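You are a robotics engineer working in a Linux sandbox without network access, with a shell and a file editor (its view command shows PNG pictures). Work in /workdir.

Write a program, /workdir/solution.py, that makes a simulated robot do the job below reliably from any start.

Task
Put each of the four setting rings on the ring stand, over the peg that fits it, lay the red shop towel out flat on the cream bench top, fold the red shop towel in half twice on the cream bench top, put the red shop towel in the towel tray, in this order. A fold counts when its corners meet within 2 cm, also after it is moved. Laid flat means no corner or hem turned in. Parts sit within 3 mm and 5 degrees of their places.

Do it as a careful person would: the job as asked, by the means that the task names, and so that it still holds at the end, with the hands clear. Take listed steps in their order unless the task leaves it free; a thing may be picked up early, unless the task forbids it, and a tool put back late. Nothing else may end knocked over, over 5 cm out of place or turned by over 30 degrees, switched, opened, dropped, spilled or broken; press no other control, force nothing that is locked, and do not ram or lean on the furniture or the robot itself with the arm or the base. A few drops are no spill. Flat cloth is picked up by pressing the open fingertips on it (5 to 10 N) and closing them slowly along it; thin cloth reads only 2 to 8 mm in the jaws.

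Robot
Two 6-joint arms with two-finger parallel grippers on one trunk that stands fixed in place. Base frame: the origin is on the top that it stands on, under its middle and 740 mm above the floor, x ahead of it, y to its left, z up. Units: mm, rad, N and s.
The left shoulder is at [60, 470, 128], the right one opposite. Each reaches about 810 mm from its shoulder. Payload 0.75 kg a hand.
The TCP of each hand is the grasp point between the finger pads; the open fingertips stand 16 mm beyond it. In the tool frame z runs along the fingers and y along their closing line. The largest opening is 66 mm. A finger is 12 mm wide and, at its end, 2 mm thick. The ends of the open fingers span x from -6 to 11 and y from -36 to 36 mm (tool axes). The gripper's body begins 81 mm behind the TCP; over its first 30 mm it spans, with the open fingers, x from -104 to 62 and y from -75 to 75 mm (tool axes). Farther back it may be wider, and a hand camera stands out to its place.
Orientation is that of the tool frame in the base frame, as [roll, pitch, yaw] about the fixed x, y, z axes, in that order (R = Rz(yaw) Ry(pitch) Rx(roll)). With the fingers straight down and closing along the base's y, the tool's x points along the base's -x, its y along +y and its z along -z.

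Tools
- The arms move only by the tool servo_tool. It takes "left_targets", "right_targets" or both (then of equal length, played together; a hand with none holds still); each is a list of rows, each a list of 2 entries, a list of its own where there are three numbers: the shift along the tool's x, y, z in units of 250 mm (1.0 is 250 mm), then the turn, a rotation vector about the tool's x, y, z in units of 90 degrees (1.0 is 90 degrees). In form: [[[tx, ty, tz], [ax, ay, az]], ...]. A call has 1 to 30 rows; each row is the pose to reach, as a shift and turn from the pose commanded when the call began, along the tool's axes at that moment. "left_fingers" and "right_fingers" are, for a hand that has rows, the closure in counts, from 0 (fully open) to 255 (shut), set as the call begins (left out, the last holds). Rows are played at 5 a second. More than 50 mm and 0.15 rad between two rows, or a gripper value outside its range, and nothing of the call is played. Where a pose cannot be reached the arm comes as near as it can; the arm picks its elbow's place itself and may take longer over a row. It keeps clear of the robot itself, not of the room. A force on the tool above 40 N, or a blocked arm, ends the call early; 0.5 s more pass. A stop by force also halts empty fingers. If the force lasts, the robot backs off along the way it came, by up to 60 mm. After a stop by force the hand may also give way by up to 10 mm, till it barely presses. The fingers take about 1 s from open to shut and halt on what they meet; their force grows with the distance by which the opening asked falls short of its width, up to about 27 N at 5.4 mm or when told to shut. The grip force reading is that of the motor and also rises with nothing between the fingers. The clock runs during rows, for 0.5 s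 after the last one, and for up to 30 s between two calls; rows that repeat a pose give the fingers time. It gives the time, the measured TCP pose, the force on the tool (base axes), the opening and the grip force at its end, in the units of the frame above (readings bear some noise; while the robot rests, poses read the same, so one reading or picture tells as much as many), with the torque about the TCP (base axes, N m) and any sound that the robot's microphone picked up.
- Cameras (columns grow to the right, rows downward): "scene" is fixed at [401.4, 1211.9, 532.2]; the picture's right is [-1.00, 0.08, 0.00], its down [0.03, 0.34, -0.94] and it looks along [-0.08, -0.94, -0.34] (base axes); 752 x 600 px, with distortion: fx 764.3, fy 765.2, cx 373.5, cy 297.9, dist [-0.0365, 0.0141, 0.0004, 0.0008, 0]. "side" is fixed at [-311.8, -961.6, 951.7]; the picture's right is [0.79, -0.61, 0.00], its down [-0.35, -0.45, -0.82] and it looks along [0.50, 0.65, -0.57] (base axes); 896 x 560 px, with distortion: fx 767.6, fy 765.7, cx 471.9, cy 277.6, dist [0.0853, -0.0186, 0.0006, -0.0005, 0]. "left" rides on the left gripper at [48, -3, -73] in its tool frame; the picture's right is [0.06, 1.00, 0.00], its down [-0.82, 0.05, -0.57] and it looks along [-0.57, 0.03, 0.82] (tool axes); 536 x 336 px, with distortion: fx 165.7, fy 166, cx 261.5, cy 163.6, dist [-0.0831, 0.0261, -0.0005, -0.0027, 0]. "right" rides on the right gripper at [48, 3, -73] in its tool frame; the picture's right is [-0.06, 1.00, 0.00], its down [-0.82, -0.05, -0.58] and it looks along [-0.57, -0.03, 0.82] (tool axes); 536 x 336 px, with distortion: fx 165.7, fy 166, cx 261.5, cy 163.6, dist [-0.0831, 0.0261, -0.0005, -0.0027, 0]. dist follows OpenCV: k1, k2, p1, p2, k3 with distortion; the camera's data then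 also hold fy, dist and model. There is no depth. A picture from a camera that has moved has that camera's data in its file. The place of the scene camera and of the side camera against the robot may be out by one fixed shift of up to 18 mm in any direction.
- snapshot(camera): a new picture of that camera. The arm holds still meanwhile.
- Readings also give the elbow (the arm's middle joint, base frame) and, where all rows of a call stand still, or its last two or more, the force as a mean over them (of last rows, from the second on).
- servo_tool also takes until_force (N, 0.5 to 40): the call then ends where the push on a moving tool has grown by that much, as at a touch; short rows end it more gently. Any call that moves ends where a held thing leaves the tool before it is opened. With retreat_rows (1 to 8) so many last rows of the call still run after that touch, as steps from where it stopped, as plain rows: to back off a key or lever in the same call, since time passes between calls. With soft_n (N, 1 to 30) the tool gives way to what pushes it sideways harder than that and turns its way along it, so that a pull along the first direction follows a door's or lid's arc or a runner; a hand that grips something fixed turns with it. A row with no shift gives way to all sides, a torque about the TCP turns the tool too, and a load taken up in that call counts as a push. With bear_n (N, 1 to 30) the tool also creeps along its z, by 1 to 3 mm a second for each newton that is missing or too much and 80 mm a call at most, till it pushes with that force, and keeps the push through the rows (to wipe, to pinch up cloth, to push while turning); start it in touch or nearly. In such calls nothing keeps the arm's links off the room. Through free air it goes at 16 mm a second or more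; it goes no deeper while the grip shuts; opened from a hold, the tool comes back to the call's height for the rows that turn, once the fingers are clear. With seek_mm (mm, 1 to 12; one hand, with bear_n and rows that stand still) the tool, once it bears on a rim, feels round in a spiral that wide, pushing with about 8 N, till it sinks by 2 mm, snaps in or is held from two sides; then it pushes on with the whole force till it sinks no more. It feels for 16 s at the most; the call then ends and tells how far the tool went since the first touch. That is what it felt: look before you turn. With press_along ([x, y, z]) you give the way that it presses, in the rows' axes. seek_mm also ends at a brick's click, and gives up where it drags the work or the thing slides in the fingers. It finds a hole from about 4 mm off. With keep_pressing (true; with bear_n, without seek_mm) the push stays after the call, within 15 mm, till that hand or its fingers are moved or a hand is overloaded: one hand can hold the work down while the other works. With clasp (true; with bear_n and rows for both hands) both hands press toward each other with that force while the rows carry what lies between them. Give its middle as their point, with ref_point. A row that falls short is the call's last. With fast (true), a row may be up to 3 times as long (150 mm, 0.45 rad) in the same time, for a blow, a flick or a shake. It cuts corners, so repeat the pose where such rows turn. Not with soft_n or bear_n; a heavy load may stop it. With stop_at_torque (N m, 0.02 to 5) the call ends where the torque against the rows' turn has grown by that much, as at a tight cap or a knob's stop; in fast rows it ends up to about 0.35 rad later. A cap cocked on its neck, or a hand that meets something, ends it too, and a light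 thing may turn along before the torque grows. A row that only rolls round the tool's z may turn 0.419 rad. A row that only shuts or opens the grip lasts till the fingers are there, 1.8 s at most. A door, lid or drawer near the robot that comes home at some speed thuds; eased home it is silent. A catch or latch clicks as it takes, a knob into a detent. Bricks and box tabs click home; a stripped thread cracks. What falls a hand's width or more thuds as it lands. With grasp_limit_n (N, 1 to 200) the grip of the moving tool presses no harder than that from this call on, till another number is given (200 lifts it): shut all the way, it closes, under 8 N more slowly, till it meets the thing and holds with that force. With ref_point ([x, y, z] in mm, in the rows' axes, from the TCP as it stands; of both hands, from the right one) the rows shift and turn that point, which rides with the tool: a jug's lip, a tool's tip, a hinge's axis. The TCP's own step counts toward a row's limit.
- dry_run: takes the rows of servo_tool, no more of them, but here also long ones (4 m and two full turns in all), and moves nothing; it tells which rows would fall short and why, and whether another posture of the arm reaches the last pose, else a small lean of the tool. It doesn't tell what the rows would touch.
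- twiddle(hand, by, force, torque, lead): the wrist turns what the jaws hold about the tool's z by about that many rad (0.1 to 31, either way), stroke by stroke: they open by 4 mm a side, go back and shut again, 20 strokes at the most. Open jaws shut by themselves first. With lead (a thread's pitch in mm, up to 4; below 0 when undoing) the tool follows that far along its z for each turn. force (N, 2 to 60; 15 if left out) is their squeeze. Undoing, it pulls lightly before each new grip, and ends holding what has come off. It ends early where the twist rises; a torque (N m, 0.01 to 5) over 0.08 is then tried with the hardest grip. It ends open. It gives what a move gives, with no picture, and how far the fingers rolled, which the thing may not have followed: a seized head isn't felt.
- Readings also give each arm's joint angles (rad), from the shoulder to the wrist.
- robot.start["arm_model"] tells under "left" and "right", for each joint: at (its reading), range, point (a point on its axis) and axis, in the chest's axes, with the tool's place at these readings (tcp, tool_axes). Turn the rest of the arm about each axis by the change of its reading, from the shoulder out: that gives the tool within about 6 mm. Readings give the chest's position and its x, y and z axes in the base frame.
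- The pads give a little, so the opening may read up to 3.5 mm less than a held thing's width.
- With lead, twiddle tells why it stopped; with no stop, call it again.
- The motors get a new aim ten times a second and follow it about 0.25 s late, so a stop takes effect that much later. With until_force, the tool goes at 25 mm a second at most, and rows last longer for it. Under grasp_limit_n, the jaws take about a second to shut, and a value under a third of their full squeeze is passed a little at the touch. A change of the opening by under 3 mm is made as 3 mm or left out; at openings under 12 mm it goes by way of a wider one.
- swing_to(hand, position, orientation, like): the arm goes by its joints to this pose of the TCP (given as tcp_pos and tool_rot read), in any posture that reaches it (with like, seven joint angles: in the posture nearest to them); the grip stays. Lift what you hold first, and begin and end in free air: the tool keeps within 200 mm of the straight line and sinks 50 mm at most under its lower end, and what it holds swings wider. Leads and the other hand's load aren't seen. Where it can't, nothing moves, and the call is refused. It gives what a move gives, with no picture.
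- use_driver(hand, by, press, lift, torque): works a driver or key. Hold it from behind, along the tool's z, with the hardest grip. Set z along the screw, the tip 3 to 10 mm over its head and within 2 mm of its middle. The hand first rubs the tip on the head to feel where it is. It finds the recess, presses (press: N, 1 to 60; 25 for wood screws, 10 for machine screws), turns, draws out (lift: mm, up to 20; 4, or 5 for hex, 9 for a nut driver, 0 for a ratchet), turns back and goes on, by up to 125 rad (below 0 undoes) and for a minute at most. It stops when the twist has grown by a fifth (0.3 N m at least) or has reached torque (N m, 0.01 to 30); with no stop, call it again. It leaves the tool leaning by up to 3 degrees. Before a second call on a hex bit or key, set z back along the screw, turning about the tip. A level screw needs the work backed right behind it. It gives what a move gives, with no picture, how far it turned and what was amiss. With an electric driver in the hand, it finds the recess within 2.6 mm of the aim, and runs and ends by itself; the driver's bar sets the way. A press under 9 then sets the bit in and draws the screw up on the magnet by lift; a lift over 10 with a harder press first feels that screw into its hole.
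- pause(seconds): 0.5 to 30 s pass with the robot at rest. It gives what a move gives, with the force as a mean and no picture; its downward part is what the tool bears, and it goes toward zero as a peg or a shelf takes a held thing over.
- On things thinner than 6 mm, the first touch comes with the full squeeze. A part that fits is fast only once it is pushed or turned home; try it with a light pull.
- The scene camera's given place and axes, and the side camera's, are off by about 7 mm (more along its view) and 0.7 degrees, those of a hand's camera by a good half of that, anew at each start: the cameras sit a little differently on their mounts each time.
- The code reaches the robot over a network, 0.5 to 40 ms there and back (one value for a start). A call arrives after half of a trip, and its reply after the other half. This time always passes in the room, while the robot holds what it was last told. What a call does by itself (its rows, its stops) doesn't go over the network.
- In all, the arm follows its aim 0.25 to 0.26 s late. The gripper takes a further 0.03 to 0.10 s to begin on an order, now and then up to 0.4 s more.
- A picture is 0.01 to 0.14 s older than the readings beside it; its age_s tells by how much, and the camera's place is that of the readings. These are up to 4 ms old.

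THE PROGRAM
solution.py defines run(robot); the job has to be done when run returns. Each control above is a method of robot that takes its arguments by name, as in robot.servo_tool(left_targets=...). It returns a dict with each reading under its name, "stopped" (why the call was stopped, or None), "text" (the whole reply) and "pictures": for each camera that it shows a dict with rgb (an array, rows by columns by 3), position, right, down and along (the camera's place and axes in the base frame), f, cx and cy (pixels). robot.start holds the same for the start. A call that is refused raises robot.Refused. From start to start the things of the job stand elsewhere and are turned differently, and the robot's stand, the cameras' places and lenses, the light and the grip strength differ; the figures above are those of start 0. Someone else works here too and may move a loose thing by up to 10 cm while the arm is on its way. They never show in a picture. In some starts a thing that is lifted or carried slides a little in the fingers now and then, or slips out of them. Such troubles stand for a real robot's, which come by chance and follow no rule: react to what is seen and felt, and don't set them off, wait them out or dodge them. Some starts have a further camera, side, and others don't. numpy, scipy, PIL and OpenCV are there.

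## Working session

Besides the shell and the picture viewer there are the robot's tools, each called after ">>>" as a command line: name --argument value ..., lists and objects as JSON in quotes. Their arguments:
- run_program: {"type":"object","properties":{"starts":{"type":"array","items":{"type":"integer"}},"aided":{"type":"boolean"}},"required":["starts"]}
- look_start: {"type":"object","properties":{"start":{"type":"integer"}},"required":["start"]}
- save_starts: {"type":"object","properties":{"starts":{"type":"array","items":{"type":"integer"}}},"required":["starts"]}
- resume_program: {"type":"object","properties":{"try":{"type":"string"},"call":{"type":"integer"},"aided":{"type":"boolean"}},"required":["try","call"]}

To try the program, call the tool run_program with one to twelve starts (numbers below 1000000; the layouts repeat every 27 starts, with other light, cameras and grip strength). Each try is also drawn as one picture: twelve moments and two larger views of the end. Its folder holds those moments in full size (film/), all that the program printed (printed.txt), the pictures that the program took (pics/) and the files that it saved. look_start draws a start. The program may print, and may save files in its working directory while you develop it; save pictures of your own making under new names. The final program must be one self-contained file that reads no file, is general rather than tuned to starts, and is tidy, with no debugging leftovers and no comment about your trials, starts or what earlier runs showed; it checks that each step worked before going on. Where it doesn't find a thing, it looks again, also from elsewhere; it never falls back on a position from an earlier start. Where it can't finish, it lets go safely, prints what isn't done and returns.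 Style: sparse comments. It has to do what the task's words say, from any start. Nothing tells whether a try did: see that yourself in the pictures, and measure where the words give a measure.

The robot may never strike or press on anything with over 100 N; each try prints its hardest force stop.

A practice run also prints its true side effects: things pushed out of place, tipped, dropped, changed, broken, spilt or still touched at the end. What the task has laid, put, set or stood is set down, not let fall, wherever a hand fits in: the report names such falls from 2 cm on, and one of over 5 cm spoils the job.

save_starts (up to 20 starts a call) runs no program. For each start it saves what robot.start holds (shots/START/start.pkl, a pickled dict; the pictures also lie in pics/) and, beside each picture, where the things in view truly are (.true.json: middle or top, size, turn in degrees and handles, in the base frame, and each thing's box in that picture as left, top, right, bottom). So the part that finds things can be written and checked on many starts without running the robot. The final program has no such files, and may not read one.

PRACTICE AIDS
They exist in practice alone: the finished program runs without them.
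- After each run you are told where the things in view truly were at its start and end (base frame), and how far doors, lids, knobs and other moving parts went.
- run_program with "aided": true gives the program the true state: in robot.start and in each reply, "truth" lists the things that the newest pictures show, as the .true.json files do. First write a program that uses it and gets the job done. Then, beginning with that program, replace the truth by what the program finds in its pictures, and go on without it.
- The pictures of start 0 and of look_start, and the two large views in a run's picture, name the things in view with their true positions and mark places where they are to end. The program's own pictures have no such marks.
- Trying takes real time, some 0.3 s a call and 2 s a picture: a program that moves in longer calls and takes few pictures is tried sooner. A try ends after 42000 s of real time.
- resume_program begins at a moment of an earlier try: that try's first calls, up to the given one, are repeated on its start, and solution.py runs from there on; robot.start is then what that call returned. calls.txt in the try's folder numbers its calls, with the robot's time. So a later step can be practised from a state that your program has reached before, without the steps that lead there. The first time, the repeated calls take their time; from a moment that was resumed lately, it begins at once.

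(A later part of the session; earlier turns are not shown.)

```bash
cd /workdir && wc -l src/*.py && cat src/e_shape.py
```

```text
  537 src/a_core.py
  116 src/b_calib.py
  317 src/c_scene.py
  344 src/d_rings.py
  144 src/e_shape.py
  495 src/f_towel.py
   45 src/g_job.py
 1998 total
# ---------------------------------------------------------------- the towel's outline

SIDE = 308.0
WHOLE, HALF = (299, 326), (138, 172)


class Shape:
    """The towel as seen from above, with the four-cornered figure that fits it best."""

    def __init__(self, views, world, z=2.0):
        grid = Grid(world.low, world.high, 1.5)
        points, total, weights = grid.points(z), 0.0, 1e-12
        for view in views:
            tone = view.sample(view.unhidden(0.5), points, np.nan)
            weight = np.isfinite(tone[..., 0]) * (view.eye[2] / norm(points - view.eye)) ** 10 / view.eye[2] ** 2
            total, weights = total + np.nan_to_num(tone) * weight[..., None], weights + weight
        mask = largest(grow(grow(is_red(total / weights[..., None]), 2), -2))
        if mask.sum() * grid.cell ** 2 < 4000:
            raise Lost("can't see the towel")
        rim = max(cv2.findContours(mask.astype(np.uint8), cv2.RETR_EXTERNAL, cv2.CHAIN_APPROX_NONE)[0], key=len)
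        self.rim = grid.place(rim[:, 0, ::-1])
        self.grid, self.mask = grid, grid.polygon(self.rim)
        self.hidden = self.rim[grid.value(grow(weights < 1e-11, 3), self.rim) > 0.5]
        self.inside = grid.xy[self.mask]
        self.centre, self.area = self.inside.mean(0), len(self.inside) * (grid.cell / SIDE) ** 2
        turn = rectangle_of(grid, self.mask)[0][2]
        self.corners = np.array([self.extreme(way(turn + (k + 0.5) * np.pi / 2)) for k in range(4)])
        self.sides = [Side(self.rim, self.corners[k - 1], self.corners[k]) for k in range(4)]
        dbg_shape(self, total / weights[..., None])  #DBG

    def extreme(self, direction):
        reach = self.rim @ direction
        return self.rim[reach > reach.max() - 1.2].mean(0) + 2 * direction

    def side(self, direction):
        return max(self.sides, key=lambda side: side.out @ direction)

    def straights(self):
        """Fairly straight stretches of the outline that are no longer than a hem."""
        bends = np.vstack([cv2.approxPolyDP(self.rim.astype(np.float32), 5, True)[:, 0], self.corners])
        sides = [Side(self.rim, a, b) for a, b in itertools.permutations(bends, 2) if 205 < norm(a - b) < SIDE + 20]
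        return [side for side in sides if side.bow < 22 and np.ptp(side.s[np.abs(side.t) < 22]) < SIDE + 30]

    def depth(self, xy):
        inner = cv2.distanceTransform(self.mask.astype(np.uint8), cv2.DIST_L2, 5) * self.grid.cell
        return self.grid.value(inner, xy)

    def beside(self, tip, turn, ear, width):
        """A spot just inside the outline, `ear` from a tip going one way round, and the way out there."""
        rim = np.roll(self.rim, -norm(self.rim - tip).argmin(), 0)[::turn]
        first, last = [np.argmax(norm(rim - tip) > ear + d * width / 2) for d in (-1, 1)]
        ends, out = rim[[first, last]], across(unit(rim[last] - rim[first]))
        spots = [(self.depth(ends - inset * d).min(), ends.mean(0) - inset * d, d)
                 for d in (out, -out) for inset in (6, 10, 14)]
        return max(spots, key=lambda spot: spot[0])

    def box(self):
        """Where the lines of the four sides meet."""
        lines = [side.line() for side in self.sides]
        return np.array([np.linalg.lstsq([a[:2], b[:2]], [a[2], b[2]], rcond=None)[0]
                         for a, b in zip(lines, lines[1:] + lines[:1])])

    def measure(self):
        """The lengths of the sides, the most that a corner lacks and the most that a side strays."""
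        box = self.box()
        lacks = max(norm(self.rim - corner).min() for corner in box)
        strays = max(Side(self.rim, box[k - 1], box[k]).bow for k in range(4))
        return norm(box - np.roll(box, 1, 0)), lacks, strays

    def is_folded(self, folds):
        """Whether this is the neat outline of the towel folded so many times."""
        lengths, lacks, strays = self.measure()
        low, high = np.transpose([HALF] * 2 * folds + [WHOLE] * (4 - 2 * folds))
        return np.all((np.sort(lengths) > low) & (np.sort(lengths) < high)) and max(lacks, strays) < (13, 16, 16)[folds]


class Side:
    """A stretch of the outline between two corners, counterclockwise."""

    def __init__(self, rim, start, end):
        self.start, self.length, self.along = start, norm(end - start), unit(end - start)
        self.out = -across(self.along)
        self.s, self.t = (rim - start) @ self.along, (rim - start) @ self.out
        self.bow = max(abs(self.offset(s)) for s in np.linspace(0.04, 0.96, 24) * self.length)

    def offset(self, s):
        near = np.abs(self.s - s) < 2
        return self.t[near].max() if near.any() else -SIDE

    def line(self):
        """Outward normal and offset of the line along the middle of this stretch."""
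        s = np.linspace(0.15, 0.85, 20) * self.length
        slope, offset = np.polyfit(s, [self.offset(k) for k in s], 1)
        normal = unit(self.out - slope * self.along)
        return np.r_[normal, normal @ (self.start + offset * self.out)]

    def point(self, s, inset):
        t = np.median([self.offset(s + d) for d in (-14, -7, 0, 7, 14)])
        return self.start + s * self.along + (t - inset) * self.out

    def middle(self, inset):
        """Halfway between the neighbouring sides."""
        s = self.s[(self.t < -10) & (self.t > -45)]
        ends = [part for part in (s[s < self.length / 4], s[s > self.length * 3 / 4]) if len(part)]
        return self.point(np.mean([np.median(e) for e in ends]) if len(ends) == 2 else self.length / 2, inset)


# middle and half size of the parts of a hand, in its tool frame
HAND_BOXES = np.array([[0, 0, -7, 9, 40, 23], [0, 0, -55, 20, 60, 26], [0, 0, -96, 35, 75, 15],
                       [-62, 0, -115, 63, 25, 35], [32, 0, -90, 32, 20, 25], [0, 0, -185, 42, 42, 75]], float)
HAND_CLOUD = np.vstack([box[:3] + box[3:] * list(itertools.product((-1, 0, 1), repeat=3)) for box in HAND_BOXES])


def hand_gap(A, B):
    """Room between two hands."""
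    clouds = np.vstack([carry(invert(A) @ B, HAND_CLOUD), carry(invert(B) @ A, HAND_CLOUD)])
    return solid_gap(np.abs(clouds[:, None] - HAND_BOXES[:, :3]) - HAND_BOXES[:, 3:]).min()


def tip_pose(point, R):
    return pose(np.asarray(point, float) - TIP * R[:, 2], R)


def tip_of(T):
    return carry(T, [0, 0, TIP])


def reaching(arm, point, R):
    """The fingertips at a point, leaning out from the shoulder as far as reach demands."""
    axis = at(across(way(arm.outward(point))), 0)
    for lean in np.arange(0, 1.5, 0.02):
        T = tip_pose(point, rot(-lean * axis) @ R)
        if arm.stretch(T) < 580:
            break
    return T


def drape(travel, low):
    """Distances and heights that bring half the towel's length down while its lower end is kept dragging."""
    return [(0, 152), (0.25 * travel, 125), (0.58 * travel, 70), (0.83 * travel, 38), (travel, low)]
```

```bash
cd /workdir && sed -n 1,420p src/f_towel.py
```

```text
# ---------------------------------------------------------------- the towel

AHEAD, LEFT = np.eye(2)
SIGN = {"left": 1.0, "right": -1.0}
OTHER = {"left": "right", "right": "left"}
FACING = {h: -SIGN[h] * np.pi / 2 for h in HANDS}
EAR = 48.0
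NEAR, FAR = 110.0, 520.0
ROUNDS = 12


class Towel:
    """Spreads the towel by its corners, then folds it by lifting each fold line and laying it down."""

    def __init__(self, rig, world):
        self.rig, self.world, self.arms = rig, world, rig.arms
        self.held, self.folds, self.stowed = set(), None, False

    @property
    def place(self):
        """The middle of the working area, beside the tray."""
        return np.array([280.0, max(35.0, self.world.tray[1] + 321.5)])

    @property
    def tray_hand(self):
        return min(HANDS, key=lambda h: self.arms[h].span(self.world.tray))

    # ---- looking

    def look(self, centre, hands=HANDS, back=215.0, height=225.0, z=2.0, within=np.inf):
        """The outline from beside and above; again from elsewhere if the fingers hide some of it."""
        views, x = [], centre[0]
        for _ in range(3):
            goals = {}
            for h in hands:
                point = np.array([np.clip(x, 150, 480), np.clip(centre[1] + SIGN[h] * back, -600, 600)])
                heading = FACING[h] if SIGN[h] * point[1] < 330 else self.arms[h].outward(centre)
                goals[h] = reaching(self.arms[h], at(point, height), attitude(heading, -0.45))
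            self.rig.travel(goals, floor=CLEAR, widths={h: OPEN for h in hands})
            views += [self.rig.look(h) for h in hands]
            shape = Shape(views, self.world, z)
            hidden = shape.hidden[shape.hidden[:, 0] < within, 0]
            if len(hidden) < 3:
                break
            x += 0.6 * (hidden[np.abs(hidden - x).argmax()] - x)
        return shape

    def search(self):
        self.park(HANDS)
        try:
            return Shape(survey(self.rig), self.world, 10.0)
        except Lost:
            return Shape(survey(self.rig, rise=-40), self.world, 10.0)

    def find(self, centre, **view):
        """Look where the towel should be, or else everywhere."""
        try:
            shape = self.look(centre, **view)
            return shape if len(shape.hidden) < 40 else self.search()
        except Lost:
            return self.search()

    def park(self, hands):
        self.rig.travel({h: self.arms[h].rest for h in hands}, floor=CLEAR, rest=0)

    # ---- taking hold and letting go

    def room(self, T, width):
        return self.world.gap(carry(T, hand_points(width)), ["towel"]).min()

    def can_pinch(self, hand, T, width, other=None):
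        return (self.arms[hand].reaches(T, 588) and self.room(T, width) > 7
                and (other is None or hand_gap(T, other) > 15))

    def single_pinch(self, hand, point, heading, width, turns=(0.0,)):
        """The most upright pose at that point with both fingertips level, and its cost."""
        arm, other = self.arms[hand], self.arms[OTHER[hand]].true if self.held else None
        options = [(2 * abs(lean) + abs(turn) + 0.15 * abs(wrap(heading + turn + flip - arm.outward(point))),
                    heading + turn + flip, lean)
                   for turn in turns for flip in (0, np.pi) for lean in (0, 0.12, -0.12, 0.25, -0.25, 0.4, 0.55, 0.7)]
        for cost, turned, lean in sorted(options):
            T = tip_pose(at(point, 0), attitude(turned, lean))
            if self.can_pinch(hand, T, width, other):
                return cost, T
        return np.inf, None

    def pair_pinch(self, a, b, width, first=None):
        """Poses for both hands at two points, closing across the line between them; `first` stands upright at a."""
        options = []
        for points in [{h: a, OTHER[h]: b} for h in HANDS if first in (None, h)]:
            line = unit(points["right"] - points["left"])
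            if line[1] > 0.45:
                continue
            choices = {}
            for h in HANDS:
                poses = [((5 if h == first else 1) * (abs(lean) + 3 * lean ** 2) + 0.2 * flip / np.pi,
                          tip_pose(at(points[h], 0), attitude(bearing(SIGN[h] * line) + flip, lean)))
                         for flip in (0, np.pi) for lean in (0, 0.1, -0.1, 0.2, -0.2, 0.3, -0.3, 0.4, -0.4, 0.5, 0.6)]
                choices[h] = [(cost + 0.01 * max(self.arms[h].stretch(T) - 570, 0), T)
                              for cost, T in poses if self.can_pinch(h, T, width)]
            options += [(c + d, A, B) for c, A in choices["left"] for d, B in choices["right"]]
        for _, A, B in sorted(options, key=lambda option: option[0]):
            if hand_gap(A, B) > 18:
                return {"left": A, "right": B}
        return None

    def aside(self, hand, T):
        """The same attitude, higher and on that arm's own side."""
        return self.rig.raised(self.arms[hand], shifted(T, at(SIGN[hand] * 90 * LEFT, 0)), 110)

    def bear(self, widths, force, rows, slides=None):
        """Push down while the fingers go to these widths and the hands slide that far."""
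        down = unit(np.sum([-self.arms[h].true[2, :3] for h in widths], 0))
        paths = {h: [arm.joints(shifted(arm.tool(arm.command), at((k + 1) / rows * slides[h], 0) if slides else 0))
                     for k in range(rows)] for h, arm in self.arms.items() if h in widths}
        self.rig.send(paths, widths, bear_n=force, press_along=down.tolist())

    def gather(self, poses, width, force, high=3.0, least=1.5):
        """Press the open fingertips on the cloth and shut them along it."""
        rig, opening = self.rig, {h: width for h in poses}
        above = {h: rig.raised(self.arms[h], T, T[2, 3] + high + 40) for h, T in poses.items()}
        if len(poses) == 2:
            rig.travel({h: self.aside(h, T) for h, T in poses.items()}, floor=110, widths=opening, rest=0)
            rig.move({h: [rig.raised(self.arms[h], T, 75), T] for h, T in above.items()}, rest=0)
        else:
            rig.travel(above, floor=CLEAR, widths=opening, rest=0)
        self.held |= set(poses)
        # a soft arm creeps outward as it presses
        rig.move({h: shifted(T, at(-1.5 * way(self.arms[h].outward(T[:3, 3])), high + 1)) for h, T in poses.items()},
                 step=6, rest=2)
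        dbg_pinch('hover', rig, poses)  #DBG
        self.bear(opening, force, 8)
        dbg_pinch('pressed', rig, poses)  #DBG
        self.bear({h: 0 for h in poses}, force, 6)
        dbg_pinch('shut', rig, poses)  #DBG
        if min(self.arms[h].width for h in poses) < least:
            self.bear(opening, force, 4)
            self.withdraw(poses)
            raise Missed("the fingers didn't catch the towel")
        for h in poses:
            rig.get_in_step(h, shifted(poses[h], 14 * UP))

    def withdraw(self, hands):
        self.held -= set(hands)
        rig, goals = self.rig, {}
        for h in hands:
            T = self.arms[h].true
            clear = shifted(T, 45 * unit(UP - T[:3, 2]))
            goals[h] = [rig.raised(self.arms[h], T, clear[2, 3]) if not self.arms[h].reaches(clear) else clear]
        rig.move(goals, step=10, rest=0)
        if len(goals) == 2:
            rig.move({h: self.aside(h, g[0]) for h, g in goals.items()}, rest=0)

    def release(self, hands, width=24.0):
        self.rig.grip({h: width for h in hands}, rows=4)
        self.withdraw(hands)

    def lowest(self, hand, xy, R):
        """How far down the fingertips can go there."""
        return next((z for z in (14.0, 35.0) if self.room(reaching(self.arms[hand], at(xy, z), R), 40) > 12), 58.0)

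    def last_held(self, shape):
        return np.mean([self.arms[h].true[:2, 3] for h in self.held], 0) if self.held else shape.centre

    def let_go(self):
        """After trouble: lower what is still held and open both hands."""
        hands, goals = sorted(self.held), {}
        for h in hands:
            arm, point = self.arms[h], tip_of(self.arms[h].true)
            R = attitude(bearing(-arm.true[:2, 0]))
            goals[h] = reaching(arm, at(point, min(point[2], self.lowest(h, point, R))), R)
        for step in (lambda: self.rig.move(goals, step=20), lambda: self.release(hands, 40)) if hands else ():
            try:
                step()
            except Trouble as trouble:
                dbg('TROUBLE in let_go', trouble)  #DBG
                self.rig.pause()
        self.held = set()

    def sweep(self, origins, attitudes, direction, path, step=20.0):
        """Carry the hands in step through distances along a direction and heights."""
        path = list(path)
        self.rig.move({h: [reaching(self.arms[h], at(p + s * direction, z), attitudes[h]) for s, z in path]
                       for h, p in origins.items()}, step=step)

    def abreast(self, x, apart):
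        return {h: np.array([x, self.place[1] + SIGN[h] * apart / 2]) for h in HANDS}

    def lift_route(self, hand, goals, height, R, turn=0.0):
        """Up and over to the goals, the hands keeping their distance; this one turns so far and ends in attitude R."""
        arm = self.arms[hand]
        first = np.mean([tip_of(self.arms[h].true)[:2] for h in goals], 0)
        last, start = np.mean(list(goals.values()), 0), tip_of(arm.true)
        spoke, unturned = start[:2] - first, pose(0, rot_z(-turn) @ R)
        swing = wrap(bearing(goals[hand] - last) - bearing(spoke))
        return [reaching(arm, at(first + t * (last - first) + rot_z(t * swing)[:2, :2] @ spoke, max(start[2], z * height)),
                         rot_z(t * turn) @ blend(arm.true, unturned, t)[:3, :3])
                for t, z in ((0.02, 0.25), (0.15, 0.55), (0.3, 0.75), (0.45, 0.87), (0.6, 0.94), (0.8, 0.98), (1, 1))]

    def hoist(self, starts, ends, turn, height):
        """Lift toward the starts, turning the hands as nearly by `turn` as the way on to the ends allows."""
        choices = {h: [] for h in starts}
        for h, off, lean in itertools.product(starts, np.arange(-21, 22) * 0.3, (0.0, 0.3, 0.55)):
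            arm = self.arms[h]
            if abs(turn + off) > 4.8:
                continue
            R = attitude(bearing(-arm.true[:2, 0]) + turn + off, lean, FACING[h])
            route = self.lift_route(h, starts, height, R, turn + off)
            route += [reaching(arm, at(starts[h] + t * (ends[h] - starts[h]), z), R) for t, z in ((0.5, height / 2), (1, 58))]
            if arm.can_follow([arm.true] + route[1:]) and min(self.room(T, 10) for T in route[1:]) > 8:
                twist = abs(off) if len(starts) == 2 else abs(wrap(off)) + 0.05 * abs(turn + off)
                choices[h].append((twist + lean, R, route))
        for choice in sorted(itertools.product(*choices.values()), key=lambda c: sum(hand[0] for hand in c))[:400]:
            costs, attitudes, routes = zip(*choice)
            if len(routes) == 1 or min(map(hand_gap, *routes)) > 12:
                dbg('  hoist', turn, np.array(costs))  #DBG
                self.rig.move({h: route[:-2] for h, route in zip(starts, routes)}, step=25)
                return dict(zip(starts, attitudes))
        raise Trouble("no room to lift the towel")

    def between(self):
        return tip_of(self.arms["left"].true) - tip_of(self.arms["right"].true)

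    def hoist_abreast(self, start, end, height):
        """Lift with both hands, the line between them along y; gives their attitudes and their distance."""
        apart, turn = norm(self.between()), wrap(np.pi / 2 - bearing(self.between()))
        return self.hoist(self.abreast(start, apart), self.abreast(end, apart), turn, height), apart

    def stretch(self):
        """Draw the hands apart until the towel is taut between them."""
        for _ in range(8):
            before = norm(self.between())
            if before > 300:
                break
            self.rig.move({h: shifted(arm.true, at(12 * SIGN[h] * LEFT, 0)) for h, arm in self.arms.items()}, step=6)
            dbg('  stretch', '-', before, norm(self.between()), [a.force for a in self.arms.values()])  #DBG
            if norm(self.between()) - before < 14:
                break
        return norm(self.between()) - 6

    def smooth_off(self, width, direction):
        """Open on the bench, which flattens the pinch, and draw the slack out from behind it."""
        opening = {h: width + 2 for h in HANDS}
        self.bear({h: 0 for h in HANDS}, 5, 5)
        self.bear(opening, 5, 5)
        self.bear(opening, 4, 6, {h: 26 * direction + 5 * SIGN[h] * LEFT for h in HANDS})
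        self.withdraw(HANDS)

    # ---- spreading

    def tip_grips(self, hand, shape, tip, attempt, toward=None):
        """Ways to pinch the hem beside a tip; after two misses, with one finger on the bench."""
        for turn, (extra, ear) in itertools.product((1, -1), enumerate((EAR, 70, 100))):
            width = 44 + 10 * (attempt % 2)
            depth, spot, out = shape.beside(tip, turn, ear + width / 2 - 22, width)
            if attempt < 2:
                cost, T = self.single_pinch(hand, spot, bearing(out), width, (0.0, 0.25, -0.25))
            else:
                cost, T = self.single_pinch(hand, spot + 6 * out, bearing(across(out)), width, (0.0, 0.4, -0.4))
            cost += 1.5 * extra + 0.2 * max(9 - depth, 0) + (0 if toward is None else 0.015 * norm(spot - toward))
            if T is not None:
                yield cost, hand, T, width, out

    def take(self, grips):
        """Pinch in the best of these ways; gives the hand and the way out of the cloth there."""
        grips = list(grips)
        if not grips:
            raise Trouble("the towel is out of reach")
        _, hand, T, width, out = min(grips, key=lambda grip: grip[0])
        if not self.held:
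            self.park([OTHER[hand]])
        self.gather({hand: T}, width, 8, high=6)
        return hand, out

    def take_outermost(self, shape, attempt):
        tips = [shape.extreme(direction) for direction in compass(12)]
        return self.take((cost - 0.04 * norm(tip - shape.centre), *grip)
                         for tip in tips for h in HANDS for cost, *grip in self.tip_grips(h, shape, tip, attempt))

    def lay_out(self, attitudes, ends, path):
        low = max(self.lowest(h, ends[h], attitudes[h]) for h in ends)
        self.sweep(ends, attitudes, AHEAD, path + [(-20, max(low, 40)), (0, low)], 25)

    def trail(self, hand, out):
        """Let the towel hang from one hand and draw it out along the bench, so that a corner comes last."""
        start, end = [{hand: self.abreast(x, 90.0)[hand]} for x in (NEAR, FAR)]
        attitudes = self.hoist(start, end, -bearing(out), 430)
        dbg_snap('hang1')  #DBG
        self.lay_out(attitudes, end, [(-330, 360), (-220, 215), (-100, 105)])

    def unfurl(self, shape, attempt):
        """Hang the towel by two opposite corners and lay it down again, its hems trailing."""
        holder, out = self.take_outermost(shape, attempt)
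        self.trail(holder, out)
        free = OTHER[holder]
        for attempt in range(4):
            shape = self.look(self.place + [60, 0], [free], 190, within=FAR - 130)
            try:
                self.take(self.tip_grips(free, shape, shape.extreme(-AHEAD), attempt, self.arms[holder].true[:2, 3]))
                break
            except Missed:
                if attempt == 3:
                    raise
        attitudes, _ = self.hoist_abreast(NEAR, 470.0, 320)
        apart = self.stretch()
        dbg_snap('hang2')  #DBG
        self.lay_out(attitudes, self.abreast(470.0, apart), [(-340, 295), (-230, 205), (-110, 110)])
        self.release(HANDS, 40)

    def hem_grips(self, shape, suspect, width, inset, ear):
        """Poses near both ends of what looks most like a hem, and its way out."""
        def merit(hem):
            return min(hem.length, SIDE) - 3 * hem.bow - 25 * max(hem.out @ suspect, 0) + 20 * abs(hem.out[0])

        for hem in sorted(shape.straights(), key=merit, reverse=True):
            spots = np.array([hem.point(s, inset) for s in np.linspace(ear, hem.length - ear, 80)])
            spots = spots[shape.depth(spots - width / 2 * hem.out) > 12]
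            poses = self.pair_pinch(spots[0], spots[-1], width) if len(spots) > 50 else None
            dbg('  hem', hem.start, 'length', hem.length, 'bow', hem.bow, 'out', hem.out, merit(hem), poses is not None)  #DBG
            if poses is not None:
                return poses, hem.out
        return None, None

    def lay_by_hem(self, poses, out, width, inset, flip):
        """Lift the towel by one hem and draw it out with that hem first; gives the way it went."""
        self.gather(poses, width, 8)
        direction = AHEAD * np.sign(across(out) @ self.between()[:2]) * (-1 if flip else 1)
        start, end = (88.0, 470.0) if direction[0] > 0 else (520.0, 150.0)
        length, travel = SIDE - inset - 15, abs(end - start)
        attitudes, apart = self.hoist_abreast(start, end, length + 55)
        self.rig.pause(1.0)
        dbg_snap('hang3')  #DBG
        path = [(0, length + 22), (150, length - 22), (travel - 20, 30), (travel, 14 if flip else 9)]
        self.sweep(self.abreast(start, apart), attitudes, direction, path)
        if flip:
            self.release(HANDS, 40)
        else:
            self.smooth_off(width, direction)
        return direction

    def spread(self, shape):
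        """Gives the towel's outline once it lies flat."""
        suspect, centre, misses, stalls, best, may_flip = np.zeros(2), shape.centre, 0, 0, 0.0, False
        for attempt in range(ROUNDS):
            dbg('spread', attempt, 'area', shape.area, shape.measure())  #DBG
            if shape.is_folded(0) and abs(shape.side(AHEAD).out[1]) < 0.35:
                return shape
            stalls, best = (0, shape.area) if shape.area > min(best + 0.04, 0.75) else (stalls + 1, best)
            width = 38 + 6 * min(misses, 2)
            inset = width / 2 + (4 if shape.area > 0.75 else 12)
            poses, out = None, None
            if shape.area > 0.4 and stalls < 2:
                poses, out = self.hem_grips(shape, suspect, width, inset, 20 + 7 * (misses % 3))
            try:
                if np.mean(self.over_tray(shape.inside) > 0) > 0.2:
                    self.fetch(shape)
                    centre, best = self.place + [140, 0], 0.0
                elif poses is not None:
                    # a trailing hem that curled under will curl upward once the towel is turned over
                    flip = may_flip and shape.area > 0.75 and out @ suspect < -0.7
                    dbg('  lay', 'flip' if flip else 'plain', out)  #DBG
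                    leading = self.lay_by_hem(poses, out, width, inset, flip)
                    suspect, may_flip = leading if flip else -leading, not flip
                    centre = self.place + [30 + 60 * leading[0], 0]
                else:
                    self.unfurl(shape, misses)
                    suspect, centre, best, may_flip = AHEAD, self.place + [100, 0], 0.0, False
                misses = 0
            except Trouble as trouble:
                dbg('TROUBLE', trouble)  #DBG
                misses += isinstance(trouble, Missed)
                stalls -= isinstance(trouble, Missed) and misses < 3
                centre = self.last_held(shape)
                self.let_go()
            dbg_keep(self, 'spread')  #DBG
            shape = self.inspect(centre, 0)
        raise Trouble("the towel doesn't lie flat")

    # ---- folding

    def pinch_fold(self, ends, width, force, high, least, first=None):
        poses = self.pair_pinch(*ends, width, first)
        if poses is None:
            raise Trouble("the fold line is out of reach")
        self.gather(poses, width, force, high, least)
        return poses

    def first_fold(self, shape, misses):
        ends = [shape.side(d * LEFT).middle(14) - 4.5 * AHEAD for d in (1, -1)]
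        self.pinch_fold(ends, 44 + 4 * misses, 8 + misses, 3, 1.0)
        attitudes, apart = self.hoist_abreast(105.0, 355.0, 170)
        dbg_snap('hang4')  #DBG
        self.sweep(self.abreast(105.0, apart), attitudes, AHEAD, drape(250, 12))
        self.release(HANDS)
        return self.place + 10 * AHEAD

    def second_fold(self, shape, misses):
        hand, edge, crease = self.tray_hand, shape.side(-AHEAD), shape.side(AHEAD)
        direction = unit(edge.point(edge.length - 25, 0) - edge.point(25, 0))
        inward, near = across(direction), edge.middle(18) - 3 * direction
        ends = near, near + inward * ((crease.middle(12) - near) @ inward)
        poses = self.pinch_fold(ends, 50 + 4 * misses, 10 + misses, 4, 1.5, hand)
        attitudes = {h: T[:3, :3] for h, T in poses.items()}
        # fingers that point along the trailing cloth keep its loose layers from shifting
        attitudes[hand] = rot(0.7 * at(inward, 0)) @ attitudes[hand]
        shift = (self.place[1] - near[1]) * LEFT
        starts = {h: tip_of(T)[:2] + shift - 205 * direction for h, T in poses.items()}
        self.rig.move({h: self.lift_route(h, starts, 170, attitudes[h]) for h in HANDS}, step=25)
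        dbg_snap('hang5', 'side')  #DBG
        self.sweep(starts, attitudes, direction, drape(205, 16))
        self.release(HANDS)
        return shape.centre + shift - 70 * direction

    # ---- the tray

    def check_tray(self):
        rig, world, hand = self.rig, self.world, self.tray_hand
        rig.make_room(hand)
        rig.travel({hand: look_pose(self.arms[hand], at(world.tray, 0), 230)}, floor=CLEAR, widths={hand: OPEN})
        place, agree, share = fit_outline([rig.look(hand)], tray_outline, world.tray, (5, 5, 0.1), (14, 7, 3))
```

```bash
cd /workdir && sed -n 420,900p src/f_towel.py; cat src/g_job.py
```

```text
        place, agree, share = fit_outline([rig.look(hand)], tray_outline, world.tray, (5, 5, 0.1), (14, 7, 3))
        dbg('tray', place - world.tray, agree, share)  #DBG
        if agree > 15 and share > 0.4:
            world.tray = place
        elif "tray" in look_around(rig, world):
            raise Lost("can't find the towel tray")

    def over_tray(self, xy):
        """How far inside the tray's rim."""
        return -box_gap(at(xy, 0), self.world.tray, TRAY_HALF, 1e3)

    def stow(self, shape, misses):
        """Take the folded towel by its last crease and draw it over the rim into the tray."""
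        self.check_tray()
        hand, tray, crease, width = self.tray_hand, self.world.tray, shape.side(-LEFT), 28 + 3 * misses
        T = self.single_pinch(hand, crease.middle(3 + misses), bearing(crease.along), width)[1]
        if T is None:
            raise Trouble("the folded towel is out of reach")
        # a narrow bite with the outer finger on the bench doesn't pull the top layer back
        first = tip_of(T)[:2]
        self.gather({hand: tip_pose(at(first, 0), rot(0.25 * at(crease.along, 0)) @ T[:3, :3])}, width, 7, 6)
        dbg_snap('pinched')  #DBG
        direction = max(way(tray[2] + np.arange(4) * np.pi / 2), key=lambda d: d @ crease.out)
        R = rot_z(bearing(direction) - bearing(crease.out)) @ attitude(bearing(-T[:2, 0]))
        rim = tray[:2] - (TRAY_HALF[0] + 25) * direction
        self.rig.move({hand: [reaching(self.arms[hand], at(first + t * (rim - first), z), blend(T, pose(0, R), t)[:3, :3])
                              for t, z in ((0.2, 45), (0.6, 68), (1, 75))]}, step=14)
        self.sweep({hand: tray[:2]}, {hand: R}, direction, [(-20, 75), (30, 50), (76, 20)], 14)
        self.release([hand])
        return tray[:2]

    def fetch(self, shape):
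        """Take the towel off the tray again."""
        hand, inside = self.tray_hand, self.over_tray(shape.inside)
        best = np.minimum(shape.depth(shape.inside[::9]), np.abs(inside[::9]) - 20).argmax()
        spot = shape.inside[::9][best]
        heading = self.arms[hand].outward(spot)
        self.park([OTHER[hand]])
        self.gather({hand: reaching(self.arms[hand], at(spot, 4), attitude(heading))}, 50, 9, 14)
        self.trail(hand, AHEAD)
        self.release([hand], 40)

    # ---- step by step

    def inspect(self, centre, folds):
        if self.over_tray(centre) > -30:
            self.park([OTHER[self.tray_hand]])
            return self.find(centre, hands=[self.tray_hand], back=15, z=9)
        return self.find(centre, back=195, height=170, z=5) if folds >= 2 else self.find(centre)

    def finish(self):
        """After each step the outline tells whether to go on, to try again or to begin anew."""
        shape, misses = self.search(), 0
        for _ in range(20):
            if self.folds is None:
                shape, self.folds, misses = self.spread(shape), 0, 0
                dbg_stage(self, 'flat', shape)  #DBG
            try:
                centre = (self.first_fold, self.second_fold, self.stow)[self.folds](shape, misses)
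                aim, misses = self.folds + 1, misses + 1
            except Trouble as trouble:
                dbg('TROUBLE', trouble)  #DBG
                centre = self.last_held(shape)
                aim, misses = self.folds, misses + 1
                self.let_go()
            shape = self.inspect(centre, aim)
            dbg_stage(self, 'step%d' % aim, shape)  #DBG
            inside = self.over_tray(shape.rim)
            if self.folds == 2 and shape.is_folded(2) and inside.min() > 0:
                self.stowed = True
                return
            if self.folds < 2 and aim > self.folds and shape.is_folded(aim):
                self.folds, misses = aim, 0
            elif misses > 3 or inside.max() > 0 or not shape.is_folded(self.folds):
                self.folds = None
        raise Trouble("the towel doesn't stay neatly folded")


# ---------------------------------------------------------------- the job

def get_bearings(rig, world):
    for rise in (0, -40, 30):
        views = survey(rig, rise)
        if calibrate(rig.arms, views):
            missing = world.read(views)
            dbg('missing', missing)  #DBG
            if not {"bench", "tray", "stand"} & set(missing):
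                return
    raise Trouble("can't make out the bench, the ring stand and the towel tray")


def left_undone(world, towel):
    steps = [("the %s ring on its peg" % name, i in world.seated) for i, name in enumerate(RINGS)]
    steps += [("the towel laid flat", towel.folds is not None), ("the towel folded twice", towel.folds == 2),
              ("the towel in the tray", towel.stowed)]
    return [step for step, done in steps if not done]


def run(robot):
    robot = dbg_begin(robot)  #DBG
    rig = Rig(robot)
    world = World(rig.arms)
    rings, towel = Rings(rig, world), Towel(rig, world)

    def work():
        get_bearings(rig, world)
        rings.seat_all()
        dbg_keep(towel, 'rings', rings)  #DBG
        rings.move_aside(at(towel.place - [10, 0], 0), np.array([280, 235]))
        dbg_keep(towel, 'aside', rings)  #DBG
        towel.finish()

    for step in (work, rings.free_hand, towel.let_go, rings.put_back, lambda: towel.park(HANDS)):
        try:
            step()
        except Trouble as trouble:
            dbg('FAILED', trouble)  #DBG
            print("Stopped:", trouble)
    undone = left_undone(world, towel)
    dbg_end(world, rings, undone)  #DBG
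    print("Not done: " + ", ".join(undone) if undone else "Done.")
```

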